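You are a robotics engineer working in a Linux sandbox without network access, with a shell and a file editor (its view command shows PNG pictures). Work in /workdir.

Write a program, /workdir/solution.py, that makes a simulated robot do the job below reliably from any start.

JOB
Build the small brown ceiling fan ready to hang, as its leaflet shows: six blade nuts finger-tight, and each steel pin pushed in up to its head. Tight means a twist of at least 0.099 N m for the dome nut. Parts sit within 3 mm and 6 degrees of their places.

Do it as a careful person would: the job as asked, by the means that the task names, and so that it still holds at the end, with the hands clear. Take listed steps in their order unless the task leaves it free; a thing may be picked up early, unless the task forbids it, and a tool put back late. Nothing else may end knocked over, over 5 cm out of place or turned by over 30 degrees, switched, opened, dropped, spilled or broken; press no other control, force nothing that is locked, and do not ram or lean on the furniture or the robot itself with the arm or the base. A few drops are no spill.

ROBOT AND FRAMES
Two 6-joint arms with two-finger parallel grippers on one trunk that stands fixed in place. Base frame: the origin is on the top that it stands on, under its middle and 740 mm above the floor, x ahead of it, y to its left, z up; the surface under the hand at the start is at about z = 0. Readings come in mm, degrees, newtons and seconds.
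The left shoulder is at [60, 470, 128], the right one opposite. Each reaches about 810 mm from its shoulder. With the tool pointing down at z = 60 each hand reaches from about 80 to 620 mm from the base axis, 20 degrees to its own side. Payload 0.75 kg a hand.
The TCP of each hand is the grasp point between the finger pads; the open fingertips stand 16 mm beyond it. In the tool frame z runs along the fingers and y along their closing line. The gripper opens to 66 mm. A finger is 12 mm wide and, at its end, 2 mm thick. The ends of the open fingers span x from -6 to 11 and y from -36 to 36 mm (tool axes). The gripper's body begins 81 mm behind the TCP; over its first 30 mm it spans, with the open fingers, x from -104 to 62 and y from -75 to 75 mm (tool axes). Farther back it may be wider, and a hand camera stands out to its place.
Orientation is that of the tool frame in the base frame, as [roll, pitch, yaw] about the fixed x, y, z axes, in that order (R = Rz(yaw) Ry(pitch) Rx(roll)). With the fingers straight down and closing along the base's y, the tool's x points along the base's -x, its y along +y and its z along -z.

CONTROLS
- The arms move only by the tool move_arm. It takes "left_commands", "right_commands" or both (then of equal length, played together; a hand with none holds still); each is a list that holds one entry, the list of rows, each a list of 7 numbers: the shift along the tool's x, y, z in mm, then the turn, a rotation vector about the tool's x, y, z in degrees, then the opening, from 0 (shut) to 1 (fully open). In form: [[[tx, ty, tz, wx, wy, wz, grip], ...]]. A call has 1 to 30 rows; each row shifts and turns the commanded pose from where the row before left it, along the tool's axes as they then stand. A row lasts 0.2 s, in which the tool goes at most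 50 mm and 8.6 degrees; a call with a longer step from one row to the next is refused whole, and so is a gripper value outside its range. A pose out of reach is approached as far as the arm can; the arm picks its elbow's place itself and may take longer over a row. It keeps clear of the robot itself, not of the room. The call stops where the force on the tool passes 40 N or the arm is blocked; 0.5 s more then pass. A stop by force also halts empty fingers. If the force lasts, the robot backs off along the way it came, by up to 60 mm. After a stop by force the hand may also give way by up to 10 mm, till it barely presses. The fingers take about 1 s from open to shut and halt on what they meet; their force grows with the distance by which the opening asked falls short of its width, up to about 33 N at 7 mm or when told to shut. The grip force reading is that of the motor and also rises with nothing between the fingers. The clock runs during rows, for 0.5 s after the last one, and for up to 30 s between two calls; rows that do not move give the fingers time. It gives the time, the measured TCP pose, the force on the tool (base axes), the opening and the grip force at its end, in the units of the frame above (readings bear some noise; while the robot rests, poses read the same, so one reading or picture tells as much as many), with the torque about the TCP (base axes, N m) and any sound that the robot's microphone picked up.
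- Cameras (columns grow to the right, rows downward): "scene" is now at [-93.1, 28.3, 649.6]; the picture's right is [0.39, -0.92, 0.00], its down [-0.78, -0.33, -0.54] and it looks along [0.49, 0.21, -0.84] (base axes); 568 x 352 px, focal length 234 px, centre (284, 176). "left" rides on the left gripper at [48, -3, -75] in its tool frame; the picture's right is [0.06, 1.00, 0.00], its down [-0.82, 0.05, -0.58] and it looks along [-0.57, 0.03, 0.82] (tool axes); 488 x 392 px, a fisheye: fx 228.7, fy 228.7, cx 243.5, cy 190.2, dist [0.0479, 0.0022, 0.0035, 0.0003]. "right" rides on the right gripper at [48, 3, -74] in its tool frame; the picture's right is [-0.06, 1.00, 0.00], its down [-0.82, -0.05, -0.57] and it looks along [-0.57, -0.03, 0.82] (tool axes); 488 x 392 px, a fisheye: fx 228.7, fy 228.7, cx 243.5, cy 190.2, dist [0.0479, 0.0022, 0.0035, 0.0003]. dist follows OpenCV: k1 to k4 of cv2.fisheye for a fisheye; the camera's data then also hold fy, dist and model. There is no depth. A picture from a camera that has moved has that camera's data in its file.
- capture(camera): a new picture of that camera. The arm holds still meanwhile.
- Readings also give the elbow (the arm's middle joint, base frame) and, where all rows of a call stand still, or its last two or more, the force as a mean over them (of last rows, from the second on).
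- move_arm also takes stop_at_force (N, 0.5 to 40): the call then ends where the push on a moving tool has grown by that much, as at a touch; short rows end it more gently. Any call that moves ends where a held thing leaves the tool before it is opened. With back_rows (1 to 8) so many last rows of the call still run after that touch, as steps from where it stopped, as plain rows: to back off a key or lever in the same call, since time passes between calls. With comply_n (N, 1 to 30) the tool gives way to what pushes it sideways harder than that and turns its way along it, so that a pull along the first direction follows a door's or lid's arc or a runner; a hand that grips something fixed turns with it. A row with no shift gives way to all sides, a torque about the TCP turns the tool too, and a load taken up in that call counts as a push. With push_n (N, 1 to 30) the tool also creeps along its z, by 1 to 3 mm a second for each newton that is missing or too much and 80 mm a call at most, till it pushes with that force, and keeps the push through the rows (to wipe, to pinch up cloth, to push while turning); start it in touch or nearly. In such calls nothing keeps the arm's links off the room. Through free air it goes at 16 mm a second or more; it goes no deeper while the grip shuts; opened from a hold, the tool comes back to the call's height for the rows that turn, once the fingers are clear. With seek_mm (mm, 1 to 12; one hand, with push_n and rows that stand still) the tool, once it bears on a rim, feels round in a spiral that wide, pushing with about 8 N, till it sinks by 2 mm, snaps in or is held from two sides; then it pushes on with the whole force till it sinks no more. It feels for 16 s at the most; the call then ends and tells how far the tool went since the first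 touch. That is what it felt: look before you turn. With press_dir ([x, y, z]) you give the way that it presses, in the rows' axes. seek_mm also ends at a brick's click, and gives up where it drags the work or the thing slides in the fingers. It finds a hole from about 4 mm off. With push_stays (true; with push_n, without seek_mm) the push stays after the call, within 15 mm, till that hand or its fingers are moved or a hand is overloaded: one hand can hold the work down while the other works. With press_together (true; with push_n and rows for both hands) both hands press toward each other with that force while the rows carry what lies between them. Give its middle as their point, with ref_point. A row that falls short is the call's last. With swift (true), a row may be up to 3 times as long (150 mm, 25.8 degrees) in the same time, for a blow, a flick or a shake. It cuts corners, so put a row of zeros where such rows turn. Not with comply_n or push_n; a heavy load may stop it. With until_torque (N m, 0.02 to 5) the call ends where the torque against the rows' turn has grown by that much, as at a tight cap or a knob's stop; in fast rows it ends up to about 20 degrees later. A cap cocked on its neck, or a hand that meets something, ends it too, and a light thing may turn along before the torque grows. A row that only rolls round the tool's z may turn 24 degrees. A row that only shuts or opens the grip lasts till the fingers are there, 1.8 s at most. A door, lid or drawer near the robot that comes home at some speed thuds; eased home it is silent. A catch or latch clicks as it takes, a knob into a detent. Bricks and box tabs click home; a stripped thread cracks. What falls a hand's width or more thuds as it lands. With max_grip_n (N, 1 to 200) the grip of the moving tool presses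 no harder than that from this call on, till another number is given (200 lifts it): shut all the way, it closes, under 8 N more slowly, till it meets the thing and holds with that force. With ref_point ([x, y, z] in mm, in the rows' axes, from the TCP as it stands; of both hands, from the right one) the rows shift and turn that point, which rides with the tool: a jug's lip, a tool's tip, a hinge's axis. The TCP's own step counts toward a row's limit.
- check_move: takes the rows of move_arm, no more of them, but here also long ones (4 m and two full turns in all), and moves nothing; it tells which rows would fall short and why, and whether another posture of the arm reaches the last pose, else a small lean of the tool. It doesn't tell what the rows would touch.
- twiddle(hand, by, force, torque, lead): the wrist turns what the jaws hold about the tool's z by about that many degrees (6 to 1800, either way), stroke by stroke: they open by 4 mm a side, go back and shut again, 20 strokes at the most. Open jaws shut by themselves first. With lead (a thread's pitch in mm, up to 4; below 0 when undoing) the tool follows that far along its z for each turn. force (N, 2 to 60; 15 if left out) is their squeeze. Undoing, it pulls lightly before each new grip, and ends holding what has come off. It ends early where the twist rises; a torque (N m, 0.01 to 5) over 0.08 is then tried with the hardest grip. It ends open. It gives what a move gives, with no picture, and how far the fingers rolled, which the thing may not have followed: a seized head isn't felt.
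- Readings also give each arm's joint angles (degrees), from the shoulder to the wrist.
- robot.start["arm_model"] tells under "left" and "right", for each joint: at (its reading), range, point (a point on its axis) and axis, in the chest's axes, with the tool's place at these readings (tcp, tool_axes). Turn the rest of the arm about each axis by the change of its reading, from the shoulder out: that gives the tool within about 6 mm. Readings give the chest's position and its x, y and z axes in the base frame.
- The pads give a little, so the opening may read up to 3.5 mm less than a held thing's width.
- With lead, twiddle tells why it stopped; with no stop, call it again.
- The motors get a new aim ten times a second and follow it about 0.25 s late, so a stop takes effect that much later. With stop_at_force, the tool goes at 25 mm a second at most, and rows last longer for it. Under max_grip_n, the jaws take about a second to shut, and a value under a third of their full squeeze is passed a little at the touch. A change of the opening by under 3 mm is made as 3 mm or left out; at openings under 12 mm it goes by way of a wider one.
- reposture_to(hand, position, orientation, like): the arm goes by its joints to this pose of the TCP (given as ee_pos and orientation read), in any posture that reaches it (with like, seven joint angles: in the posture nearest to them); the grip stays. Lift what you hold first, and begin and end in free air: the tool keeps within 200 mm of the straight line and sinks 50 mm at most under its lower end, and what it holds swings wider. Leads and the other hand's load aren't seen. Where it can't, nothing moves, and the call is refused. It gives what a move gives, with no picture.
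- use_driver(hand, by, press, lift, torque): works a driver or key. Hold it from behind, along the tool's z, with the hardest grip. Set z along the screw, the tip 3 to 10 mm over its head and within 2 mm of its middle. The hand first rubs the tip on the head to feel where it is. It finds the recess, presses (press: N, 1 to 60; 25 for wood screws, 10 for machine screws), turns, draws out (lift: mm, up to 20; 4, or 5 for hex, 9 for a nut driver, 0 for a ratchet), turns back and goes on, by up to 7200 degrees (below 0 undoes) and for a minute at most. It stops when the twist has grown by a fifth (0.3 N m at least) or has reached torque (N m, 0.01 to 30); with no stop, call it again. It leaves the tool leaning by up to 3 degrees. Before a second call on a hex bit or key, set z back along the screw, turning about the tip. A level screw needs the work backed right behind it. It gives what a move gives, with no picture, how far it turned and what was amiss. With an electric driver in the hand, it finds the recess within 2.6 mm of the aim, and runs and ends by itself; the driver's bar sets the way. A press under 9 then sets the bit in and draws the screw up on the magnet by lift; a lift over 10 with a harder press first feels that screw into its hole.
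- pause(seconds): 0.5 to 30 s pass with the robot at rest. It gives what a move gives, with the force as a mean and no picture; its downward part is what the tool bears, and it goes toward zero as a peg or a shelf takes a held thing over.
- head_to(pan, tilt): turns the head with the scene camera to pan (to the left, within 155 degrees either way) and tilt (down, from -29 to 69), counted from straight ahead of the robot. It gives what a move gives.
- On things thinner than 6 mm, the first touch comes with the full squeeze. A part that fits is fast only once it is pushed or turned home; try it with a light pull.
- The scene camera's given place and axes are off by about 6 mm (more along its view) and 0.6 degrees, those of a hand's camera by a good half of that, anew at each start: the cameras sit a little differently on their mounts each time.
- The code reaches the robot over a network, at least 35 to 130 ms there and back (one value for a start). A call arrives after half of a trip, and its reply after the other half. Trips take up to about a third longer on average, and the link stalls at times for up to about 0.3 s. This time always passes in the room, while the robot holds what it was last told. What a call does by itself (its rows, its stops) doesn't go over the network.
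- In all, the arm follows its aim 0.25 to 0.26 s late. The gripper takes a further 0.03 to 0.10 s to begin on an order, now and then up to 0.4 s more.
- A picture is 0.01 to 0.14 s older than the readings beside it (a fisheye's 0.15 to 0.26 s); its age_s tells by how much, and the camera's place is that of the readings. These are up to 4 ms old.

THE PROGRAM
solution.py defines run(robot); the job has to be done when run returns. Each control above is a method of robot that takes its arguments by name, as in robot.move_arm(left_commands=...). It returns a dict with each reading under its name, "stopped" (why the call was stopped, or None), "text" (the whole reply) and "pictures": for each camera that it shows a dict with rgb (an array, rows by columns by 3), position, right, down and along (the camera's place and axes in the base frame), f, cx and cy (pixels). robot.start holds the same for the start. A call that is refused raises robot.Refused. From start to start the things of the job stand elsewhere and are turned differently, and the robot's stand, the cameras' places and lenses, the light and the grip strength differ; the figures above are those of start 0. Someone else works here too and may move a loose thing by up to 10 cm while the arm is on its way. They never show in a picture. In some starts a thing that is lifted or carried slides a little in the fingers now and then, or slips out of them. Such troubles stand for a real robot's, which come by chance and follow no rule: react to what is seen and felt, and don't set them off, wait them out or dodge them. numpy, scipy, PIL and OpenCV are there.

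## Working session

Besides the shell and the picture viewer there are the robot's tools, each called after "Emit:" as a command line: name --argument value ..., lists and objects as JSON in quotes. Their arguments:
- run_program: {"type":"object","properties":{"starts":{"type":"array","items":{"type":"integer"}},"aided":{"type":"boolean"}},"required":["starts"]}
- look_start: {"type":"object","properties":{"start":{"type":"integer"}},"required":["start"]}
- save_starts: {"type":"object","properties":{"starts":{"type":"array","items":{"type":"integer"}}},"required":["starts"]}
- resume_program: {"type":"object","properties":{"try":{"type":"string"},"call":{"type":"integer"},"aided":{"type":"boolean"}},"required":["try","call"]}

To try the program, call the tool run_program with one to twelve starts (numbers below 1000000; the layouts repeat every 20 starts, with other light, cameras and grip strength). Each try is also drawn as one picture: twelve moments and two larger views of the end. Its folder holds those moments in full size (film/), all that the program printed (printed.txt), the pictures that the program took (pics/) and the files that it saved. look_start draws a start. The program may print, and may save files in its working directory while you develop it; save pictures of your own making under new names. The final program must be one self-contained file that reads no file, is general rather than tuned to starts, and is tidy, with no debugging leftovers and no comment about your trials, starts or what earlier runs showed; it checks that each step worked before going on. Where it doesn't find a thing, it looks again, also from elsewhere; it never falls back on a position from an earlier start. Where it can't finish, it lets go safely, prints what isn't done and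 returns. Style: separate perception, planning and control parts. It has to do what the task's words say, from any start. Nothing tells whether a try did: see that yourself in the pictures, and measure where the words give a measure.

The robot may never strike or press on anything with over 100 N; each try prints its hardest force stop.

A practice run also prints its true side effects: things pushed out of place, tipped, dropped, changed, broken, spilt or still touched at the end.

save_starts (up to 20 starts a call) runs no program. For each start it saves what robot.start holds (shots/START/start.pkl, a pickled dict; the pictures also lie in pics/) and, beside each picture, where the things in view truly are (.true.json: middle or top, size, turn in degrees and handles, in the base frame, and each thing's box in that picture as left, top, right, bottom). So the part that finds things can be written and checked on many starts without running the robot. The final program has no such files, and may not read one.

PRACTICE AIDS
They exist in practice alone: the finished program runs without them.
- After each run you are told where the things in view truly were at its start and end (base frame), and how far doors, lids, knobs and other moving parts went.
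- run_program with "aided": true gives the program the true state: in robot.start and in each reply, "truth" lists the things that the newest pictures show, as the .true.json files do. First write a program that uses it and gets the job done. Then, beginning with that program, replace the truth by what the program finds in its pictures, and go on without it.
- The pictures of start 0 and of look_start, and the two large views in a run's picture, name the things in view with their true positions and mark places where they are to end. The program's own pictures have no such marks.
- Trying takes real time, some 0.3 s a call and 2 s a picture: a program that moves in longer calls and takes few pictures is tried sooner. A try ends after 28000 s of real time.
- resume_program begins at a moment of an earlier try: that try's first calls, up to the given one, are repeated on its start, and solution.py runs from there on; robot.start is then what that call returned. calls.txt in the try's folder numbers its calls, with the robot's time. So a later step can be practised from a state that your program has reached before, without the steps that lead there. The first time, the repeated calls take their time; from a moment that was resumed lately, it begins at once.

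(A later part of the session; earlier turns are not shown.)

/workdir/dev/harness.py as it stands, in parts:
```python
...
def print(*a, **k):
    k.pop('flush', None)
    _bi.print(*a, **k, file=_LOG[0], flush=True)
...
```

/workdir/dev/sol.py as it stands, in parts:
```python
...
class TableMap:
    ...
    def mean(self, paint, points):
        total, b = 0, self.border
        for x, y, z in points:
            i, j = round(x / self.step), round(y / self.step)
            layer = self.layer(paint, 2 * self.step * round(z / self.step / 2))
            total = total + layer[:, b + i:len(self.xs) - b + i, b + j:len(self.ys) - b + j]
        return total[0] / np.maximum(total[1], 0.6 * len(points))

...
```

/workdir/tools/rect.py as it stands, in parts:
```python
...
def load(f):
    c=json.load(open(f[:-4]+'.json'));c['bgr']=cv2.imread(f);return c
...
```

```bash
cd /workdir; cat src/h_control.py; cat src/d_chain.py
```

```text
# ======================================================================================
# Control of one arm
# ======================================================================================

class Arm:
    """Moves an arm by its calibrated pose, and takes its pictures.

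    Friction holds each joint until its aim is some way ahead of it. The arm keeps that lead in its commands,
    on the side toward which the joint is to go. A joint at rest breaks loose with a jerk, so it is given a short
    run before it has to stop exactly.
    """

    LEAD, RUN, SCATTER = np.array([0.14, 0.58, 0.35, 0.14, 0.18, 0.12]), 0.5, 0.11
    WRIST_STIFFNESS = 0.135

    def __init__(self, robot, side):
        self.robot, self.side = robot, side
        self.chain = Chain(robot.start, side)
        picture = robot.start["pictures"][side]
        self.calibration = Calibration(self.chain, inv(read_pose(robot.start, side)) @ given_pose(picture))
        self.planner = Planner(self.calibration)
        self.tint = View(picture, given_pose(picture)).table_colour()
        self.grip, self.hold = 1.0, None
        self.note(robot.start)
        self.aim, self.home = self.q.copy(), self.q.copy()

    def note(self, reply):
        self.reply = reply
        joints = self.chain.angles(reply[self.side + "_joint angles"])
        self.q = self.chain.solve(read_pose(reply, self.side), joints)
        if self.q is None:
            self.q = joints
        self.width = reply[self.side + "_gripper_width"]

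    @property
    def tool(self):
        return self.calibration.tool(self.q)

    @property
    def at_home(self):
        return np.abs(self.q - self.home).max() < 5

    def sag(self, q):
        return -0.05 * np.abs(self.chain.loads(q)) * np.eye(6)[1]

    def view_of(self, picture, q, width):
        tool = self.calibration.tool(q)
        view = View(picture, tool @ self.calibration.mount(), self.tint)
        view.mask_fingers(tool, width)
        view.shot = picture, q, width
        return view

    def look(self):
        picture = self.robot.capture(camera=self.side)["pictures"][self.side]
        q = self.chain.solve(given_pose(picture) @ inv(self.calibration.given_mount), self.q)
        if q is not None:
            self.q = q
        return self.view_of(picture, self.q, self.width)

    def send(self, aims, rest=2, **options):
        """Command the aims in turn, one row each; tells whether the arm was stopped on the way."""
        rows, ends, last = [], [], self.chain.tool(self.aim)
        for aim in list(aims) + [aims[-1] if len(aims) else self.aim] * rest:
            goal = self.chain.tool(aim)
            step = difference(last, goal)
            n = int(max(np.linalg.norm(step[:3]) / 48, np.linalg.norm(step[3:]) / 8.4)) + 1
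            parts = [blend(last, goal, k / n) for k in range(n + 1)]
            rows += [[*map(float, difference(a, b)), float(self.grip)] for a, b in zip(parts, parts[1:])]
            ends += [aim] * n
            last = goal
        for k in range(0, len(rows), 30):
            self.note(self.robot.move_arm(**{self.side + "_commands": [rows[k:k + 30]]}, **options))
            self.aim = ends[k:k + 30][-1]
            if self.reply["stopped"] or any("out of reach" in key for key in self.reply):
                self.aim = self.q.copy()
                return True
        return False

    def follow(self, path, rest=1, touching=False, **options):
        """Go through postures. Unless the hand may be touching something, a stop is a trouble."""
        path = np.vstack([self.q, path])
        spans = np.ptp(path, axis=0)
        due, sides, aims = path[0], np.zeros(6), []
        for q in path[1:]:
            moving = (np.abs(q - due) > 0.02) & (spans > 0.12)
            sides = np.where(moving, np.sign(q - due), sides)
            if not aims:
                aims.append(due + sides * self.LEAD + self.sag(due))
            due = np.where(moving, q, due)
            aims.append(due + sides * self.LEAD + self.sag(due))
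        stopped = self.send(aims, rest, **options)
        if stopped and not touching:
            raise Trouble(f"the {self.side} arm was stopped: {self.reply['stopped'] or 'out of reach'}")
        if not touching:
            trust = np.where(np.abs(self.q - due) < 1.5, 0.6 * (spans > 0.4) + 0.4 * (spans.max() > 8), 0)
            self.aim = self.aim + trust * (sides != 0) * (self.q - due)
        return stopped

    def travel(self, route):
        for a, b in zip(route, route[1:]):
            tools = [self.chain.tool(q) for q in np.linspace(a, b, 9)]
            steps = np.array([difference(A, B) for A, B in zip(tools, tools[1:])])
            rows = 8 * max(np.linalg.norm(steps[:, :3], axis=1).max() / 40,
                           np.linalg.norm(steps[:, 3:], axis=1).max() / 7.8)
            self.follow([a + (b - a) * s for s in eased(rows)], rest=1 if b is route[-1] else 0)

    def postures(self, goal, step):
        start, q, path = self.tool, self.q, []
        for s in eased(max(distance(start, goal) / step, np.linalg.norm(difference(start, goal)[3:]) / 4)):
            q = self.calibration.solve(blend(start, goal, s), q)
            if q is None:
                raise Trouble("a pose is out of reach")
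            path.append(q)
        return path

    def line(self, goal, step=12.0, **options):
        return self.follow(self.postures(goal, step), **options)

    def settle(self, goal, point, away, within=0.5, slack=0.7, tries=4):
        """Bring a point that rides with the tool to its place, always from the side away, with some slack along it."""
        weights = np.diag([1, 1, 1, 0.8, 0.8, 0.5])
        weights[:3, :3] -= slack * np.outer(unit(away), unit(away))

        def miss(q):
            T = self.calibration.tool(q)
            return weights @ np.r_[apply(goal, point) - apply(T, point), rotvec(goal[:3, :3] @ T[:3, :3].T)]

        for k in range(tries):
            error = miss(self.q)
            if np.linalg.norm(error[:3]) < within * (1 + 0.15 * k) and np.linalg.norm(error[3:]) < 0.4 + within:
                break
            J = np.array([(error - miss(self.q + step)) / 0.01 for step in 0.01 * np.eye(6)]).T
            step = self.cheapest_step(J, error)
            outward = unit(away) @ J[:3]
            sides = np.where(np.abs(outward) > 0.3, -np.sign(outward), np.sign(step))
            start = np.where((step != 0) & (step * sides < self.RUN), step - sides * self.RUN, 0)
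            self.follow([self.q + start, self.q + start, self.q + step][0 if start.any() else 2:])
        return np.linalg.norm(miss(self.q)[:3])

    def cheapest_step(self, J, error):
        """The joints' step against an error. A joint stays put if its friction would add more error than it saves."""
        best = (np.inf, None)
        for chosen in list(itertools.product((False, True), repeat=6))[1:]:
            k, step = np.array(chosen), np.zeros(6)
            step[k] = np.linalg.solve(J[:, k].T @ J[:, k] + 0.01 * np.eye(k.sum()), J[:, k].T @ error)
            cost = ((error - J @ step) ** 2).sum() + ((J[:, k] * self.SCATTER) ** 2).sum()
            best = min(best, (cost, step), key=lambda pair: pair[0])
        return best[1]

    def relax(self):
        """Stop pressing: aim at where the arm is."""
        self.send([self.q + self.sag(self.q)], rest=0)

    def roll(self, angle, width=None, rate=24.0, rest=0, **options):
        """Turn the last joint alone, after setting the fingers. Tells whether it was stopped."""
        rows, n = [], int(abs(angle) / rate) + 1
        if width is not None:
            self.grip = width / FULL_OPENING
            rows.append([0.0] * 6 + [self.grip])
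        rows += [[0.0] * 5 + [float(angle / n), self.grip]] * n + [[0.0] * 6 + [self.grip]] * rest
        self.note(self.robot.move_arm(**{self.side + "_commands": [rows]}, **options))
        self.aim = self.q.copy() if self.reply["stopped"] else self.aim + angle * np.eye(6)[5]
        return bool(self.reply["stopped"])

    @property
    def twist(self):
        """The torque with which the last joint drives, friction included, in N m."""
        return self.WRIST_STIFFNESS * (self.aim[5] - self.q[5])

    def open_to(self, width, **options):
        self.grip = float(np.clip(width / FULL_OPENING, 0, 1))
        self.send([], rest=1, **options)
        return self.width


def eased(rows):
    """Fractions of a way, one for each row, that start and end gently."""
    n = int(np.ceil(rows))
    speeds = np.ones(max(n, 1)) if n < 4 else np.r_[0.35, 0.7, np.ones(n - 2), 0.65, 0.3]
    return np.cumsum(speeds) / speeds.sum()


# ======================================================================================
# Kinematics of an arm, and its calibration against things that its camera sees
# ======================================================================================

MOUNT_ERROR = (3.0, 3.0, 6.0, 0.4, 0.4, 0.4)


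def hinge(axis, angle):
    c, s = np.cos(np.radians(angle)), np.sin(np.radians(angle))
    i, j = (axis + 1) % 3, (axis + 2) % 3
    T = np.eye(4)
    T[i, i], T[i, j], T[j, i], T[j, j] = c, -s, s, c
    return T


def read_pose(reply, side):
    return pose(reply[side + "_ee_pos"],
                Rotation.from_euler("xyz", reply[side + "_orientation"], degrees=True).as_matrix())


class Chain:
    """Six joints with a spherical wrist. At zero angles the arm stands upright."""

    AXES = (2, 1, 1, 2, 1, 2)

    def __init__(self, start, side):
        model = start["arm_model"][side]
        self.used = [i for i, (low, high) in enumerate(model["range"]) if high > low]
        at, points, axes, ranges = (np.array(model[key], float)[self.used] for key in ("at", "point", "axis", "range"))
        self.shoulder = points[1] + np.array([0, 0, start["chest position"][2]])
        self.signs, self.links = np.ones(6), []
        joints = [points[1], points[1], points[2], points[2], points[4], points[4]]
        T = np.eye(4)
        for i, axis in enumerate(self.AXES):
            self.links.append(pose(apply(inv(T), joints[i])))
            self.signs[i] = np.sign(T[:3, axis] @ axes[i])
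            T = T @ self.links[i] @ hinge(axis, self.signs[i] * at[i])
        self.hand = inv(T) @ pose(model["tcp"], np.array(model["tool_axes"], float).T)
        self.hand = pose(self.hand[2, 3] * EZ, rot(heading(self.hand[:3, 0]) * EZ))
        self.upper, self.fore = self.links[2][[0, 2], 3], self.links[4][2, 3]
        self.links[0], self.links[4] = pose(self.shoulder), shift(z=self.fore)
        self.links[2] = shift(self.upper[0], 0, self.upper[1])
        self.limits = np.sort(ranges * self.signs[:, None], axis=1)

    def angles(self, readings):
        return np.array(readings, float)[self.used] * self.signs

    def readings(self, q):
        result = np.zeros(7)
        result[self.used] = q * self.signs
        return result.tolist()

    def frames(self, q):
        result, T = [], np.eye(4)
        for link, axis, angle in zip(self.links, self.AXES, q):
            T = T @ link @ hinge(axis, angle)
            result.append(T)
        return result + [T @ self.hand]

    def tool(self, q):
        return self.frames(q)[-1]

    def solve(self, T, near=None):
        """Joint angles for a tool pose, elbow up; with the wrist bent forward, or else nearest to near."""
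        flange = T @ inv(self.hand)
        d = flange[:3, 3] - self.shoulder
        out, length, upper = np.hypot(d[0], d[1]), np.linalg.norm(d), np.linalg.norm(self.upper)
        cosine = (upper ** 2 + length ** 2 - self.fore ** 2) / (2 * upper * length)
        if abs(cosine) > 1:
            return None
        slope = np.arctan2(out, d[2]) - np.arccos(cosine)
        fore = np.degrees(np.arctan2(out - upper * np.sin(slope), d[2] - upper * np.cos(slope))) % 360
        lift = np.degrees(slope - np.arctan2(*self.upper))
        M = (hinge(2, heading(d)) @ hinge(1, fore))[:3, :3].T @ flange[:3, :3]
        roll, bend = heading(M[:, 2]), np.degrees(np.arccos(np.clip(M[2, 2], -1, 1)))
        twist = heading((hinge(2, roll) @ hinge(1, bend))[:3, :3].T @ M[:, 0])
        q = np.array([heading(d), lift, fore - lift, roll, bend, twist])
        if near is None:
            return q
        options = [near + wrap(o - near) for o in (q, q + (0, 0, 0, 180, -2 * bend, 180))]
        return min(options, key=lambda o: np.abs(o - near).sum())

    def loads(self, q):
        """Rough torques of the arm's own weight on its joints, in N m."""
        F = self.frames(q)
        masses = [((F[1][:3, 3] + F[2][:3, 3]) / 2, 1.2, 2), ((F[2][:3, 3] + F[4][:3, 3]) / 2, 1.4, 3),
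                  (apply(F[6], (-5, 0, -120)), 0.9, 6)]
        torques = np.zeros(6)
        for point, mass, joints in masses:
            for j in range(1, joints):
                lever, axis = point - F[j][:3, 3], F[j][:3, self.AXES[j]]
                torques[j] += 0.00981 * mass * (lever[0] * axis[1] - lever[1] * axis[0])
        return torques


def fit_fingers(picture, mount, tint):
    """The tool's pose in the axes of its camera, from the fingers' edges in a picture at full opening."""
    rows = []
    for side in (-1, 1):
        p = (FINGER_EDGES + (0, FULL_OPENING / 2, 0)) * (1, side, 1)
        for a, b, s, t, out in ((0, 1, 0.1, 0.9, (0, -side, 1)), (1, 2, 0.02, 0.85, (0, -side, 0)),
                                (0, 4, 0.03, 0.6, (1, side, 1))):
            rows.append([*(p[a] + s * (p[b] - p[a])), *(p[a] + t * (p[b] - p[a])), *unit((1, 0, -1)), *unit(out),
                         Mesh.MARK, BLACK])
    view, guess = View(picture, np.eye(4), tint), inv(mount)
    view.table = tint
    return fit(Mesh(edges=np.array(rows)), [(guess, spread(MOUNT_ERROR, np.eye(4), guess))], [view], keep=4)


class Calibration:
    """Where a hand truly is for given joint readings.

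    The unknowns are an offset for each joint, the error of the camera's mount, the place and heading of a landmark
    on the table that the camera has seen from several sides, and the tilt of the arm's foot. The base moves the
    whole arm, by that tilt and so that it agrees with the other arm about the landmark.
    """

    SIGMAS = np.r_[1, 1, 1, 3, 3, 3, MOUNT_ERROR, 15, 15, 10, 0.4, 0.4]

    def __init__(self, chain, mount):
        self.chain, self.given_mount = chain, mount
        self.x, self.C = np.zeros(len(self.SIGMAS)), np.diag(self.SIGMAS ** 2)
        self.base, self.anchor, self.fingers, self.sightings = np.eye(4), np.eye(4), None, []

    def frames(self, q):
        return self.base @ np.array(self.chain.frames(q + self.x[:6]))

    def tool(self, q):
        return self.frames(q)[-1]

    def solve(self, T, near=None):
        true = self.chain.solve(inv(self.base) @ T, near)
        return None if true is None else true - self.x[:6]

    def mount(self, x=None):
        return nudged(self.given_mount, (self.x if x is None else x)[6:12])

    def landmark(self, x=None):
        x = self.x if x is None else x
        return self.anchor @ shift(x[12], x[13]) @ hinge(2, x[14])

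    def foot(self, x):
        under = self.chain.shoulder * (1, 1, 0)
        return pose(under) @ hinge(0, x[15]) @ hinge(1, x[16]) @ pose(-under)

    def predicted(self, q, x):
        """The landmark's pose in the camera's axes."""
        return inv(self.foot(x) @ self.chain.tool(q + x[:6]) @ self.mount(x)) @ self.landmark(x)

    def doubt(self, q):
        """Covariance of the landmark's pose as the camera should see it."""
        seen = self.predicted(q, self.x)
        J = np.array([difference(seen, self.predicted(q, self.x + step)) / 0.01
                      for step in 0.01 * np.eye(len(self.x))]).T
        return J @ self.C @ J.T + self.noise(seen)

    @staticmethod
    def noise(seen):
        return spread([0.3] * 3 + [0.1] * 3, np.eye(4), seen)

    @staticmethod
    def whitener(found, extra):
        return np.linalg.cholesky(np.linalg.inv(np.linalg.inv(found.information + 1e-4 * np.eye(6)) + extra)).T

    def see_fingers(self, found):
        self.fingers = found.T, self.whitener(found, spread([0.4] * 3 + [0.3] * 3))
        self.update()

    def see_landmark(self, q, camera, found):
        seen = inv(camera) @ found.T
        self.sightings.append((q, seen, self.whitener(found, self.noise(seen))))
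        self.update()

    def residuals(self, x):
        blocks = [W @ difference(seen, self.predicted(q, x)) for q, seen, W in self.sightings]
        if self.fingers:
            blocks.append(self.fingers[1] @ difference(self.fingers[0], inv(self.mount(x))))
        return np.array(blocks)

    def update(self):
        for k in range(4):
            r = self.residuals(self.x)
            w = np.repeat(1 / (1 + (r ** 2).sum(1) / 15), 6) ** (k / 3)
            J = np.array([(self.residuals(self.x + step) - r).ravel() / 0.01 for step in 0.01 * np.eye(len(self.x))]).T
            self.C = np.linalg.inv(J.T @ (w[:, None] * J) + np.diag(self.SIGMAS ** -2))
            self.x = self.x - self.C @ (J.T @ (w * r.ravel()) + self.x / self.SIGMAS ** 2)
        self.base = self.foot(self.x)
```

```bash
cd /workdir; cat src/j_handling.py; cat src/k_job.py
```

```text
# ======================================================================================
# Control: taking, carrying and leaving parts under the eye of the hand's camera
# ======================================================================================

PADS = shift(4, 0, 8)


class Missing(Trouble):
    """A part is not where it was thought to be."""

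    def __init__(self, thing):
        super().__init__(f"the {thing.kind.name} is not where it was")
        self.thing = thing


class Hold:
    """A part in the fingers: its pose in the tool's axes with the doubt about it, and the opening that it makes."""

    def __init__(self, thing, grasp, seen, width):
        self.thing, self.grasp, self.width = thing, grasp, width
        slid = difference(PADS, seen @ grasp.T @ PADS) * (1, 0, 1, 0, 1, 0)
        self.T = nudged(PADS, slid) @ inv(PADS) @ inv(grasp.T)
        self.pivot = 0.3 if thing.kind is NUT else 1.0
        self.C = spread([0.8, 0.5, 0.8, 0.8, 2.5 * self.pivot, 3 if thing.kind is ROD else 1], PADS, self.T)

    @property
    def skin(self):
        return apply(self.T, self.thing.kind.skin)


def fit_near_or_far(mesh, T, near, far, view, blockers=None):
    """A fit within the near covariance, unless one within the far covariance is clearly better."""
    found = fit(mesh, [(T, near)], [view], blockers)
    if found.support < 0.8:
        other = fit(mesh, [(T, far)], [view], blockers, keep=3)
        if other.score > found.score + 0.07 and other.count > 0.75 * found.count:
            return other
    return found


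def convincing(found, kind):
    return found.support > 0.55 * kind.clarity and found.count > 20


class Handling(Workshop):
    """Moves parts about."""

    def go_to(self, arm, tool):
        q = arm.planner.posture(tool)
        if q is None:
            raise Trouble("a pose is out of reach")
        self.move(arm, q)

    def see_loose(self, thing, view, doubt=2.5):
        """Fit a resting part near where it is thought to be."""
        round_ = not thing.kind.period and abs(thing.T[2, 2]) > 0.99
        guesses = [on_table(thing.T, doubt, 0.1 if round_ else 4)]
        found = fit(thing.kind.mesh, guesses, [view], blockers_of(self.room.others(thing)))
        if not convincing(found, thing.kind) or found.support + 0.5 * found.contrast < 0.75 * thing.kind.clarity:
            raise Missing(thing)
        thing.T = found.T

    def see_held(self, arm, view):
        hold, tool = arm.hold, arm.tool
        self.feel_held(arm)
        near = hold.C + spread([0.3, 0.05, 0.3, 0.1, hold.pivot, 0.1], PADS, hold.T)
        far = hold.C + spread([3, 0.3, 4, 0.5, 7, 1], PADS, hold.T)
        blockers = blockers_of(self.room.others(hold.thing))
        found = fit_near_or_far(hold.thing.kind.mesh, tool @ hold.T, near, far, view, blockers)
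        if found.support > 0.45 * hold.thing.kind.clarity:
            hold.T, hold.C = inv(tool) @ found.T, found.C
        hold.thing.T = tool @ hold.T

    @staticmethod
    def feel_held(arm):
        hold = arm.hold
        hold.thing.T = arm.tool @ hold.T
        if arm.width < hold.width - min(3.0, 0.5 * hold.width):
            raise Missing(hold.thing)

    def see_fan(self, view):
        """Follow the fan over the table. Gives the motor's pose as it seems here, with the arm's own errors."""
        firm, motor = [t for t in self.room.things if t.firm], self.motor.T
        error = spread([0.5] * 3 + [0.15] * 3, view.T, motor)
        near, far = (error + spread([s, s, 0, 0, 0, s]) for s in (1.2, 5))
        mesh = sum((t.kind.mesh.at(inv(motor) @ t.T) for t in firm), Mesh())
        found = fit_near_or_far(mesh, motor, near, far, view, blockers_of(self.room.others(*firm)))
        if not convincing(found, MOTOR) or found.count < 60:
            return motor
        change = level(found.T) @ inv(motor)
        for thing in self.room.things:
            if thing.fitted:
                thing.T = change @ thing.T
        return found.T

    def see_host(self, host, view):
        """The pose of a part of the fan as it seems here."""
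        guess = self.see_fan(view) @ inv(self.motor.T) @ host.T
        if host.firm:
            return guess
        C = host.play + spread([0.7] * 3 + [0.15] * 3, view.T, guess)
        found = fit(host.kind.mesh, [(guess, C)], [view], blockers_of(self.room.others(host)))
        return found.T if convincing(found, host.kind) else guess

    def take(self, arm, thing, stance):
        """Grasp a part. A resting one is sighted from close by first, and lifted afterwards."""
        grasp, turning, before = stance.grasp, inv(thing.T) @ stance.T, thing.T
        arm.grip = grasp.opening / FULL_OPENING
        self.go_to(arm, moved(stance.tool, stance.back))
        if not thing.fitted:
            self.see_loose(thing, arm.look())
            if np.linalg.norm(apply(thing.T, grasp.point) - apply(before, grasp.point)) > 7:
                raise Trouble(f"the {thing.kind.name} has moved")
        tool, back = thing.T @ turning @ grasp.T, unit(stance.back)
        arm.line(moved(tool, stance.back / 2), 9, rest=0)
        arm.line(moved(tool, 4 * back), 7)
        arm.settle(moved(tool, 4 * back), (0, 0, 12), back, 0.6)
        arm.line(moved(arm.tool, back * ((tool - arm.tool)[:3, 3] @ back)), 3, touching=True)
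        width = arm.open_to(0, max_grip_n=SQUEEZE.get(thing.kind, 200))
        if not max(grasp.width - 3.5, 0.3 * grasp.width) < width < grasp.width + 1:
            arm.open_to(grasp.opening)
            raise Missing(thing)
        thing.T = thing.T @ turning
        arm.hold = Hold(thing, grasp, inv(arm.tool) @ thing.T, width)
        if not thing.fitted:
            arm.line(moved(arm.tool, stance.way), 8)
            self.see_held(arm, arm.look())

    def put(self, arm, stance):
        """Lay the held part on the table."""
        thing = arm.hold.thing
        self.go_to(arm, moved(stance.T, stance.way) @ inv(arm.hold.T))
        self.see_held(arm, arm.look())
        arm.line(moved(stance.T, 0.3 * stance.way) @ inv(arm.hold.T), 8, rest=0)
        arm.line(moved(stance.T, 5 * EZ) @ inv(arm.hold.T), 4)
        self.advance(arm, stance.T, EZ, -1)
        self.let_go(arm, stance.back)
        thing.T = moved(stance.T, (thing.T - stance.T)[:3, 3] * (1, 1, 0))
        self.see_loose(thing, arm.look())

    def align(self, arm, host, seat, peek):
        """Hold the part at an offset from its seat, as pictures show the two. Gives the host's pose."""
        def tool(T):
            return T @ pose(peek) @ seat @ inv(arm.hold.T)

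        self.go_to(arm, tool(host.T))
        for _ in range(3):
            view = arm.look()
            self.see_held(arm, view)
            seen = self.see_host(host, view)
            step = difference(arm.tool, tool(seen))
            if np.linalg.norm(step[:3]) < 6 and np.linalg.norm(step[3:]) < 4:
                break
            arm.line(tool(seen))
        return seen

    @staticmethod
    def poise(arm, goal, way, point, within=0.5):
        """Stop the held part short of its place by that way, with a point of it exactly in line."""
        tool = moved(goal, way) @ inv(arm.hold.T)
        arm.line(moved(tool, 6 * unit(way)), 9, rest=0)
        arm.line(tool, 4)
        arm.settle(tool, apply(arm.hold.T, point), way, within)

    def advance(self, arm, goal, way, short, **options):
        """Go straight on against a way till the held part is that short of its place. Gives the distance left."""
        def left():
            return ((arm.tool @ arm.hold.T)[:3, 3] - goal[:3, 3]) @ way

        arm.line(moved(arm.tool, way * (short - left())), 3 if left() - short < 40 else 7, touching=True, **options)
        self.feel_held(arm)
        return left()

    def driven_off(self, arm, host, seen, way):
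        """How far a held pin has pushed its host along, instead of going into it."""
        pushed = spread([0.3, 5, 0.7, 1, 0.2, 2], seen, seen) + spread([0.3] * 3 + [0.1] * 3, arm.tool, seen)
        found = fit(host.kind.mesh, [(seen, pushed)], [arm.look()], blockers_of(self.room.others(host)))
        return (seen - found.T)[:3, 3] @ way if convincing(found, host.kind) else 0.0

    def insert(self, arm, joint, host, seat):
        """Slide the held part onto its seat. Where it does not go in, back off and aim anew."""
        way = host.T[:3, :3] @ joint.way
        across = unit(np.cross(way, arm.tool[:3, 1]))
        for a, b in ((0, 0), (0, 0), (1.3, 0), (-1.3, 0), (0, 1.3), (0, -1.3)):
            seen = self.align(arm, host, seat, joint.peek)
            goal = moved(seen @ seat, a * across + b * np.cross(way, across))
            self.poise(arm, goal, (joint.depth + 4) * way, joint.tip)
            for short in (joint.depth - 8, -2.5):
                left = self.advance(arm, goal, way, short)
                if joint.kind is PIN:
                    left += self.driven_off(arm, host, seen, way)
                else:
                    self.see_held(arm, arm.look())
                    left = (apply(arm.hold.thing.T, joint.tip) - apply(goal, joint.tip)) @ way
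                if left > short + (4.5 if short > 0 else 7):
                    break
            else:
                return
            arm.relax()
            self.advance(arm, goal, way, joint.peek @ joint.way)
        raise Trouble(f"the {joint.kind.name} does not go in")

    @staticmethod
    def let_go(arm, back=None):
        hold = arm.hold
        hold.thing.T = arm.tool @ hold.T
        arm.relax()
        arm.hold = None
        arm.open_to(hold.grasp.opening)
        arm.line(arm.tool @ shift(z=-APPROACH) if back is None else moved(arm.tool, back), 8)

    def withdraw(self, arm):
        """After a trouble, take the hand out from among the parts by the freest straight way."""
        if arm.hold:
            arm.open_to(0)
            try:
                self.feel_held(arm)
            except Missing:
                self.forget(arm.hold.thing)
                arm.hold = None
        obstacles, tool = self.room.obstacles([arm.hold and arm.hold.thing]), arm.tool
        load = arm.hold and arm.hold.skin

        def room(way):
            postures = [arm.planner.posture(moved(tool, s * way)) for s in (0.25, 0.5, 1)]
            return sum(-99 if q is None else arm.planner.gap(q, obstacles, arm.width, load) for q in postures)

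        arm.relax()
        ways = [APPROACH * unit(way) for way in (EZ, -tool[:3, 2], EZ - tool[:3, 2])] + [0 * EZ]
        arm.line(moved(tool, max(ways[::-1], key=room)), 6, touching=True)

    def forget(self, thing):
        if thing in self.room.things:
            self.room.things.remove(thing)
            self.lost.append(thing)


# ======================================================================================
# The job: the leaflet's steps, each checked before the next
# ======================================================================================

STROKE, PITCH, NUT_OPENING, LIGHT_GRIP = 300.0, 1.25, 25.0, 6
LEAST_TWIST, AIMED_TWIST = 0.135, 0.17


class Fetching(Handling):
    """Gets parts into the left hand, and moves those aside that would be in the way or out of its reach."""

    def persist(self, step, *arguments, tries=6):
        """Do a step, and after a trouble clear up and do it again."""
        for attempt in range(tries):
            try:
                while self.lost:
                    thing = self.lost.pop()
                    self.go_home(self.right)
                    self.search(thing.kind, thing.middle)
                return step(*arguments)
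            except (Trouble, self.robot.Refused) as trouble:
                print(f"trouble: {trouble}")
                if attempt == tries - 1:
                    raise Trouble(str(trouble))
                if isinstance(trouble, Missing):
                    self.forget(trouble.thing)
                for arm in (self.left, self.right):
                    if not arm.at_home:
                        self.withdraw(arm)

    def shadow(self, joints, droops=(0, 10)):
        """The lumps that blades will fill, level or drooping, with some room round them."""
        poses = [self.motor.T @ joint.seat @ shift(2, y) @ turn(y=droop)
                 for joint in joints for y in (-3, 3) for droop in droops]
        return [(lump, T) for T in poses for lump in BLADE.lumps]

    def plan(self, arm, thing, ends):
        start = Place(thing.T, thing.kind.period)
        return plan_transfer(arm.planner, thing.kind, start, ends, self.room.obstacles([thing]), arm.q)

    def takers(self, thing, obstacles):
        return [arm for arm in (self.left, self.right) if can_take(arm.planner, thing, obstacles, arm.q)]

    def park(self, thing, depth=0):
        """Move a part to a free spot from which the left arm can take it. Move first what keeps the hands off it."""
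        room, arms = self.room, self.takers(thing, self.room.obstacles([thing]))
        lumps = room.fixtures + room.boards + room.holders + lumps_of(room.things) + self.shadow(self.open_joints)
        later = room.obstacles([thing], self.shadow(self.open_joints, [0]) if thing.kind is not BLADE else ())
        spots = itertools.islice(free_spots(thing.kind, lumps, thing.T[:3, 3]), 40 if arms else 0)
        for spot in spots:
            start = Place(spot.T, thing.kind.period)
            if not any(best_stance(self.left.planner, thing.kind, [start], grasp, later, self.left.q)
                       for grasp in GRASPS[thing.kind] if grasp.mounts and grasp.cost < 0.4):
                continue
            for arm in arms:
                if self.plan(arm, thing, [spot]):
                    return self.relocate(arm, thing, spot)
        for other in sorted(room.loose(), key=lambda t: distance(t.T, thing.T))[1:6]:
            if depth < 2 and not arms and self.takers(thing, room.obstacles([thing, other])):
                return self.park(other, depth + 1)
        raise Trouble(f"no way to move the {thing.kind.name} aside")

    def relocate(self, arm, thing, spot):
        if arm is self.right:
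            self.call_right_arm()
        plan = self.plan(arm, thing, [spot])
        if not plan:
            raise Trouble(f"no way to move the {thing.kind.name} aside")
        self.take(arm, thing, plan[0])
        self.put(arm, plan[1])
        self.go_home(self.right)

    def put_down(self, arm):
        """Lay whatever a hand holds on a free spot."""
        room, thing = self.room, arm.hold.thing
        lumps = room.fixtures + room.boards + room.holders + lumps_of(room.others(thing))
        spots = free_spots(thing.kind, lumps + self.shadow(self.open_joints), thing.T[:3, 3])
        for spot in itertools.islice(spots, 60):
            stance = best_stance(arm.planner, thing.kind, [spot], arm.hold.grasp, room.obstacles([thing]), arm.q)
            if stance:
                return self.put(arm, stance)
        raise Trouble(f"no room to put the {thing.kind.name} down")

    def empty_hands(self):
        for arm in (self.right, self.left):
            if arm.hold:
                self.put_down(arm)
            self.go_home(self.right)

    def clear_for(self, joint):
        """Move aside what a blade would cover."""
        self.empty_hands()
        room, shadow = self.room, Obstacles(self.shadow([joint]))

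        def covered(thing):
            gap = shadow.gap_to(thing)
            later = room.obstacles(room.loose(), self.shadow([joint], [0]))
            return gap < 8 or gap < 120 and not can_take(self.left.planner, thing, later, self.left.q)

        for _ in range(len(room.things)):
            thing = next((t for t in room.loose() if t.kind is not BLADE and covered(t)), None)
            if not thing:
                return
            self.park(thing)

    def fetch(self, joint, host):
        """Take a part for a joint. Gives its seat in the host's frame, turned as the hand can best reach it."""
        arm, kind, ends = self.left, joint.kind, [joint.place(host)]
        self.empty_hands()
        for _ in range(5):
            things = self.room.loose(kind) or self.search(kind)
            if not things:
                raise Trouble(f"no {kind.name} is to be found")
            covered = Obstacles(self.shadow(self.open_joints) or self.room.fixtures)
            things.sort(key=lambda t: covered.gap_to(t) if kind is NUT else np.linalg.norm(t.middle - arm.chain.shoulder))
            for thing in things:
                if kind is ROD:
                    self.find_holes(thing)
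                plan = self.plan(arm, thing, ends)
                if plan:
                    self.take(arm, thing, plan[0])
                    return joint.seat @ pose(R=(inv(ends[0].T) @ plan[1].T)[:3, :3])
            self.park(things[0])
        raise Trouble(f"no way to fetch the {kind.name}")

    def find_holes(self, rod):
        """Look at the standing rod from several sides to tell which way its cross holes run."""
        views = [self.look_at(self.left, apply(rod.T, (0, 0, 60)), 150, ranked(yaw, 45)) for yaw in (-125, -65)]
        rod.T = drilled(rod.T, ROD_BORES, [view for view in views if view], range(0, 180, 2))


class Assembly(Fetching):
    """Builds the fan."""

    def __init__(self, robot):
        super().__init__(robot)
        self.open_joints, self.seated, self.done = [joint for joint, _ in BLADE_JOINTS], {}, []
        self.friction = [0.065]

    def host_of(self, joint):
        return next(t for t in self.room.things if t.fitted and t.kind is joint.host)

    def seat(self, joint, thing):
        """Count a part as one of the fan's."""
        host, A = self.host_of(joint), carried(inv(joint.seat))
        thing.T, thing.fitted, thing.play = host.T @ joint.seat, True, joint.play + A @ host.play @ A.T
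        self.seated[joint] = thing

    def inspect(self, joint):
        """Where a part sits, from its seat and in the seat's axes. A part that is not there counts as missing."""
        arm, thing, host = self.left, self.seated[joint], self.host_of(joint)
        way = joint.seat[:3, :3].T @ joint.way
        for k, side in enumerate((joint.side, (-40, 45), (-100, 30))):
            target = apply(host.T @ joint.seat, (0, 0, 12))
            view = self.look_at(arm, target, 130, ranked(*side)) if side else arm.look()
            if view:
                seat = self.see_host(host, view) @ joint.seat
                near, far = (joint.play + np.diag(np.r_[s * way, 0, 0, spin * (joint.period == 180)] ** 2)
                             for s, spin in ((1.5, 2), (8, 12)))
                found = fit_near_or_far(thing.kind.mesh, seat, near, far, view, blockers_of(self.room.others(thing)))
                if convincing(found, thing.kind):
                    return difference(seat, found.T)
        del self.seated[joint]
        raise Missing(thing)

    def reseat(self, joint, off):
        """Take hold of a part that sits proud or turned, and bring it home."""
        arm, thing, host = self.left, self.seated[joint], self.host_of(joint)
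        thing.T = nudged(host.T @ joint.seat, off)
        place, obstacles = joint.place(host, 3), self.room.obstacles([thing])
        place.T = thing.T
        stances = [best_stance(arm.planner, thing.kind, [place], grasp, obstacles, arm.q)
                   for grasp in GRASPS[thing.kind] if grasp.mounts]
        if not any(stances):
            raise Trouble(f"the {thing.kind.name} cannot be reached to set it right")
        stance = min(filter(None, stances), key=lambda s: s.cost + s.grasp.cost)
        goal = host.T @ joint.seat @ inv(thing.T) @ stance.T
        self.take(arm, thing, stance)
        try:
            arm.line(pose(thing.T[:3, 3], goal[:3, :3]) @ inv(arm.hold.T), 3, touching=True)
            self.advance(arm, goal, unit(place.way), -2.5)
        finally:
            self.let_go(arm)
            self.seat(joint, thing)

    def mount(self, joint):
        arm, host = self.left, self.host_of(joint)
        if joint not in self.seated:
            seat = self.fetch(joint, host)
            thing = arm.hold.thing
            self.insert(arm, joint, host, seat)
            self.seat(joint, thing)
            self.let_go(arm)
            self.seat(joint, thing)
        for _ in range(4):
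            off = self.inspect(joint)
            proud = joint.seat[:3, :3] @ off[:3] @ joint.way
            if proud < {PIN: 1.0, BLADE: 4.5}.get(joint.kind, 2.0) and (joint.period != 180 or abs(off[5]) < 3.5):
                return
            self.reseat(joint, off)
        raise Trouble(f"the {joint.kind.name} does not sit in its place")

    def start_nut(self, joint):
        """Set a nut on its stud with the wrist wound back, and give it a first turn."""
        arm, motor = self.left, self.motor
        seat = self.fetch(joint, motor)
        nut = arm.hold.thing
        seat = seat @ turn(z=arm.chain.solve(motor.T @ seat @ inv(arm.hold.T))[5] + STROKE / 2)
        goal = self.align(arm, motor, seat, joint.peek) @ seat
        self.poise(arm, goal, (joint.depth + 4) * EZ, joint.tip, 0.4)
        self.advance(arm, goal, EZ, joint.depth - 4)
        arm.roll(STROKE, max_grip_n=LIGHT_GRIP)
        arm.hold = None
        self.seat(joint, nut)
        nut.T = moved(nut.T, (joint.depth - 3) * EZ)
        arm.relax()

    def sight_nut(self, joint):
        """Look at a nut from between the open fingers. Gives its seat, turned as the nut is, and its height over it."""
        arm, nut = self.left, self.seated[joint]
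        over = pose(nut.T[:3, 3] + (FINGERTIP + 8) * EZ, pointing())
        if distance(arm.tool, over) > 15:
            over = over @ turn(z=-STROKE / 2 - arm.chain.solve(over)[5])
            arm.grip = NUT_OPENING / FULL_OPENING
            self.go_to(arm, moved(over, APPROACH * EZ))
            arm.line(moved(over, 6 * EZ), 8)
        arm.roll(-STROKE / 2 - arm.q[5], NUT_OPENING, rest=1)
        view = arm.look()
        seat = self.see_fan(view) @ joint.seat
        height = (nut.T - self.motor.T @ joint.seat)[2, 3]
        guesses = [on_table(moved(seat, height * EZ) @ turn(z=yaw), 0.5, 6, 2.0, 0.5) for yaw in range(0, 60, 15)]
        found = fit(NUT.mesh, guesses, [view], blockers_of(self.room.others(nut)))
        if not convincing(found, NUT) or found.contrast < 0.25:
            del self.seated[joint]
            raise Missing(nut)
        height = max(0.0, (found.T - seat)[2, 3])
        nut.T = moved(self.motor.T @ joint.seat, height * EZ)
        return pose((*found.T[:2, 3], seat[2, 3]), level(found.T)[:3, :3]), height

    def close_in(self, seat, tips, pad):
        """Bring the open fingers beside a nut's flats, with their tips that high over the seat."""
        arm = self.left
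        yaw = heading(-arm.tool[:3, 0])
        yaw += wrap(heading(seat[:3, 0]) - yaw, NUT.period) if pad else 0
        tool = pose(apply(seat, tips * EZ), pointing(yaw)) @ shift(-pad, 0, -FINGERTIP)
        if pad:
            arm.line(moved(tool, 2.5 * EZ), 3)
        arm.settle(tool, FINGERTIP * EZ, EZ, 0.7, slack=0.3)
        arm.relax()

    def run_down(self, joint, seat, height):
        """Give a nut some long, light strokes. Tells whether it has met the blade."""
        arm, nut = self.left, self.seated[joint]
        self.close_in(seat, max(height + 1.7, 4.9), 0)
        for stroke in range(3):
            if stroke:
                arm.roll(-STROKE / 2 - arm.q[5], NUT_OPENING - 4)
                self.friction.append(-arm.twist)
            pace = dict(rate=24, until_torque=0.08) if height > 3 else dict(rate=12, until_torque=0.04)
            stopped = arm.roll(STROKE / 2 - arm.q[5], 0, max_grip_n=LIGHT_GRIP, **pace)
            height = max(0.0, height - PITCH * (arm.q[5] + STROKE / 2) / 360)
            nut.T = moved(self.motor.T @ joint.seat, height * EZ)
            if stopped:
                return True
        return False

    def tighten(self, joint, seat):
        """Grip a nut hard and turn it in small steps. Tells whether it became tight."""
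        arm, nut = self.left, self.seated[joint]
        self.close_in(seat, 2.8, 4)
        width, twists = arm.open_to(0, max_grip_n=200), [0.0, 0.0]
        for _ in range(18):
            arm.roll(2.5, rest=2)
            twists.append(arm.twist - np.median(self.friction))
            width = min(width, arm.width)
            if np.mean(twists[-3:]) > AIMED_TWIST or arm.width > width + 0.7:
                break
        nut.T = pose((self.motor.T @ joint.seat)[:3, 3], level(arm.tool)[:3, :3])
        arm.relax()
        arm.open_to(NUT_OPENING)
        return np.convolve(twists, np.ones(3) / 3, "valid").max() > LEAST_TWIST

    def screw_on(self, joint):
        arm, met = self.left, False
        if joint not in self.seated:
            self.start_nut(joint)
        for _ in range(12):
            seat, height = self.sight_nut(joint)
            if met and height < 3 and self.tighten(joint, seat):
                self.seated[joint].firm = True
                return arm.line(moved(arm.tool, APPROACH * EZ), 9)
            met = self.run_down(joint, seat, height)
        raise Trouble("the nut does not become tight")

    def check_blade(self, joint):
        """See that a blade lies level under its nuts."""
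        blade, seat = self.seated[joint], self.motor.T @ joint.seat
        view = self.look_at(self.left, apply(seat, (60, 0, 0)), 220, ranked(heading(seat[:3, 0]) + 90, 15))
        seen = self.see_fan(view) @ joint.seat
        found = fit(BLADE.mesh, [(seen, joint.play)], [view], blockers_of(self.room.others(blade)))
        off = difference(seen, found.T)
        if not convincing(found, BLADE) or np.linalg.norm(off[3:]) > 5:
            raise Trouble("the blade does not lie level")
        blade.T, blade.firm = nudged(self.motor.T @ joint.seat, off), True

    def fix_blade(self, joint, nuts):
        self.persist(self.clear_for, joint)
        self.persist(self.mount, joint)
        self.open_joints.remove(joint)
        blade = self.seated[joint]
        blade.T = blade.T @ shift(x=14) @ turn(y=9) @ shift(x=-14)
        for nut in nuts:
            self.persist(self.screw_on, nut)
            self.seat(joint, blade)
        self.persist(self.check_blade, joint)
        self.done += [joint, *nuts]

    def build(self):
        self.persist(self.survey, tries=3)
        for joint, nuts in BLADE_JOINTS:
            self.fix_blade(joint, nuts)
        for joint in HANGER_JOINTS:
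            self.persist(self.mount, joint)
            self.done.append(joint)

    def finish(self):
        """Leave the hands empty and clear of the work."""
        for step in (self.empty_hands, lambda: self.go_home(self.left)):
            try:
                self.persist(step, tries=2)
            except Trouble as trouble:
                print(f"could not clear the hands: {trouble}")


def run(robot):
    job = Assembly(robot)
    try:
        job.build()
    except Trouble as trouble:
        joints = [j for joint, nuts in BLADE_JOINTS for j in (joint, *nuts)] + HANGER_JOINTS
        print(f"Stopped, as {trouble}. Not done:", ", ".join(j.kind.name for j in joints if j not in job.done))
    job.finish()
```

```bash
cd /workdir; export OPENBLAS_NUM_THREADS=1; cat > dev/t_rep.py <<'EOF'
import pickle, numpy as np
np.set_printoptions(precision=2, suppress=True, linewidth=200)
for s in (0,3):
    out=pickle.load(open(f'runs/027_start{s}/out.pkl','rb'))
    print('start',s)
    for tag,rows in out.items():
        a=np.array(rows)
        if len(a)<5: continue
        b=a[2:]
        print(f'{tag:9s} n={len(a)} sd pos',b[:,:3].std(0),'sd q',b[:,12:19].std(0)[[0,1,3,4,5,6]],'F',b[:,6:9].mean(0),b[:,6:9].std(0),'dt',np.diff(a[:,19]).mean().round(2))
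EOF
python dev/t_rep.py
```

```text
start 0
zero      n=12 sd pos [0.12 0.06 0.1 ] sd q [0.   0.06 0.07 0.05 0.06 0.  ] F [ 2.37 -2.22  1.81] [0.41 0.56 0.54] dt 1.44
tiny      n=12 sd pos [0.16 0.16 0.22] sd q [0.   0.05 0.04 0.   0.04 0.  ] F [ 1.4  -1.26  0.68] [0.4  0.39 0.57] dt 1.45
n1r0+     n=14 sd pos [0.42 0.42 0.22] sd q [0.13 0.09 0.07 0.14 0.06 0.14] F [ 3.19 -3.27  2.91] [0.43 0.4  0.37] dt 1.69
n1r0-     n=14 sd pos [0.37 0.34 0.39] sd q [0.1  0.08 0.14 0.15 0.1  0.13] F [-2.38  2.24 -3.16] [0.57 0.66 0.52] dt 1.68
n1r2+     n=14 sd pos [0.37 0.41 0.3 ] sd q [0.06 0.06 0.1  0.03 0.06 0.06] F [ 3.61 -3.21  2.61] [0.4  0.38 0.37] dt 2.49
n1r2-     n=14 sd pos [0.41 0.4  0.37] sd q [0.07 0.08 0.13 0.   0.08 0.08] F [-2.52  2.57 -3.11] [0.86 0.47 0.81] dt 2.49
n4r0+     n=14 sd pos [0.33 0.32 0.23] sd q [0.05 0.06 0.11 0.   0.06 0.05] F [ 3.2  -3.11  2.41] [0.57 0.5  0.26] dt 2.88
n4r0-     n=14 sd pos [0.35 0.28 0.29] sd q [0.06 0.07 0.11 0.   0.06 0.04] F [-2.6   2.2  -3.05] [0.64 0.44 0.23] dt 2.88
n4r1+     n=14 sd pos [0.32 0.24 0.33] sd q [0.05 0.06 0.09 0.   0.06 0.04] F [ 3.18 -3.33  2.82] [0.42 0.5  0.46] dt 3.28
n4r1-     n=14 sd pos [0.25 0.37 0.24] sd q [0.05 0.06 0.08 0.   0.06 0.04] F [-2.5   2.56 -3.11] [0.67 0.35 0.43] dt 3.28
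n4r4+     n=14 sd pos [0.28 0.31 0.31] sd q [0.04 0.05 0.1  0.   0.06 0.06] F [ 3.34 -3.1   2.58] [0.43 0.46 0.61] dt 4.48
n4r4-     n=14 sd pos [0.2  0.24 0.25] sd q [0.05 0.05 0.09 0.   0.06 0.06] F [-2.63  2.28 -2.93] [0.55 0.38 0.31] dt 4.47
n16r1+    n=14 sd pos [0.39 0.27 0.31] sd q [0.07 0.05 0.09 0.   0.06 0.05] F [ 3.18 -3.02  3.  ] [0.54 0.35 0.38] dt 8.08
n16r1-    n=14 sd pos [0.31 0.26 0.32] sd q [0.05 0.07 0.12 0.   0.06 0.03] F [-2.46  2.17 -2.98] [0.45 0.55 0.37] dt 8.08
n4stop+   n=14 sd pos [0.34 0.41 0.32] sd q [0.06 0.08 0.09 0.   0.05 0.04] F [ 3.47 -3.17  2.66] [0.46 0.52 0.51] dt 3.32
n4stop-   n=14 sd pos [0.33 0.22 0.32] sd q [0.06 0.06 0.11 0.   0.08 0.06] F [-2.43  2.45 -3.01] [0.42 0.33 0.49] dt 3.32
rep1      n=12 sd pos [0.19 0.3  0.32] sd q [0.05 0.04 0.07 0.   0.06 0.  ] F [ 3.14 -3.18  2.68] [0.32 0.41 0.47] dt 1.82
rep0      n=12 sd pos [0.17 0.22 0.28] sd q [0.05 0.05 0.07 0.   0.05 0.  ] F [-2.48  2.26 -2.89] [0.57 0.43 0.62] dt 1.82
creep     n=40 sd pos [1.33 4.22 5.21] sd q [0.45 0.79 1.77 0.1  0.96 0.22] F [ 2.88 -2.62  2.56] [0.9  0.99 0.7 ] dt 0.84
start 3
zero      n=12 sd pos [0.17 0.14 0.1 ] sd q [0.   0.07 0.06 0.   0.   0.  ] F [ 1.98 -2.01  1.64] [0.56 0.58 0.76] dt 1.4
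tiny      n=12 sd pos [0.11 0.11 0.14] sd q [0.   0.05 0.   0.   0.   0.  ] F [ 0.89 -1.14  0.63] [0.59 0.42 0.56] dt 1.4
n1r0+     n=14 sd pos [0.36 0.72 0.57] sd q [0.13 0.09 0.13 0.   0.11 0.1 ] F [ 2.83 -3.57  3.23] [0.52 0.36 0.33] dt 1.6
n1r0-     n=14 sd pos [0.8  0.73 0.53] sd q [0.13 0.11 0.15 0.   0.13 0.09] F [-2.02  2.67 -3.4 ] [0.31 0.5  0.39] dt 1.6
n1r2+     n=14 sd pos [0.64 0.5  0.88] sd q [0.1  0.14 0.24 0.   0.15 0.04] F [ 2.89 -3.6   3.41] [0.42 0.35 0.56] dt 2.4
n1r2-     n=14 sd pos [0.47 0.7  0.79] sd q [0.12 0.14 0.28 0.   0.17 0.07] F [-1.99  3.16 -3.56] [0.57 0.6  0.48] dt 2.4
n4r0+     n=14 sd pos [0.54 0.57 0.42] sd q [0.13 0.07 0.12 0.   0.11 0.11] F [ 3.07 -3.48  3.43] [0.44 0.52 0.36] dt 2.8
n4r0-     n=14 sd pos [0.6  0.43 0.42] sd q [0.09 0.11 0.19 0.   0.07 0.1 ] F [-2.12  2.64 -3.26] [0.53 0.44 0.58] dt 2.8
n4r1+     n=14 sd pos [0.52 0.55 0.5 ] sd q [0.1  0.11 0.21 0.   0.12 0.05] F [ 2.73 -3.64  3.29] [0.37 0.55 0.45] dt 3.2
n4r1-     n=14 sd pos [0.44 0.43 0.61] sd q [0.06 0.09 0.22 0.   0.14 0.06] F [-2.03  2.83 -3.65] [0.49 0.4  0.5 ] dt 3.2
n4r4+     n=14 sd pos [0.78 0.59 0.35] sd q [0.1  0.13 0.15 0.   0.06 0.1 ] F [ 2.92 -3.43  2.97] [0.48 0.54 0.41] dt 4.4
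n4r4-     n=14 sd pos [0.53 0.55 0.56] sd q [0.11 0.12 0.19 0.   0.12 0.08] F [-2.08  2.52 -3.17] [0.44 0.61 0.41] dt 4.39
n16r1+    n=14 sd pos [0.39 0.49 0.38] sd q [0.1  0.07 0.11 0.   0.08 0.08] F [ 2.99 -3.29  3.23] [0.38 0.6  0.44] dt 8.0
n16r1-    n=14 sd pos [0.52 0.52 0.39] sd q [0.09 0.12 0.17 0.   0.09 0.05] F [-2.15  2.64 -3.68] [0.45 0.46 0.45] dt 8.0
n4stop+   n=14 sd pos [0.68 0.66 0.45] sd q [0.11 0.13 0.19 0.03 0.08 0.1 ] F [ 2.92 -3.61  3.32] [0.47 0.35 0.32] dt 3.2
n4stop-   n=14 sd pos [0.55 0.53 0.52] sd q [0.09 0.11 0.2  0.03 0.1  0.08] F [-2.16  2.93 -3.67] [0.33 0.53 0.41] dt 3.2
rep1      n=12 sd pos [0.17 0.19 0.22] sd q [0.04 0.07 0.09 0.05 0.05 0.  ] F [ 2.77 -3.29  3.18] [0.45 0.44 0.49] dt 1.74
rep0      n=12 sd pos [0.14 0.14 0.22] sd q [0.04 0.05 0.05 0.05 0.03 0.  ] F [-2.07  2.61 -3.44] [0.53 0.36 0.64] dt 1.74
creep     n=40 sd pos [1.31 4.1  5.26] sd q [0.38 0.93 1.94 0.09 0.97 0.1 ] F [ 2.42 -3.07  2.98] [0.88 1.1  0.79] dt 0.8
```

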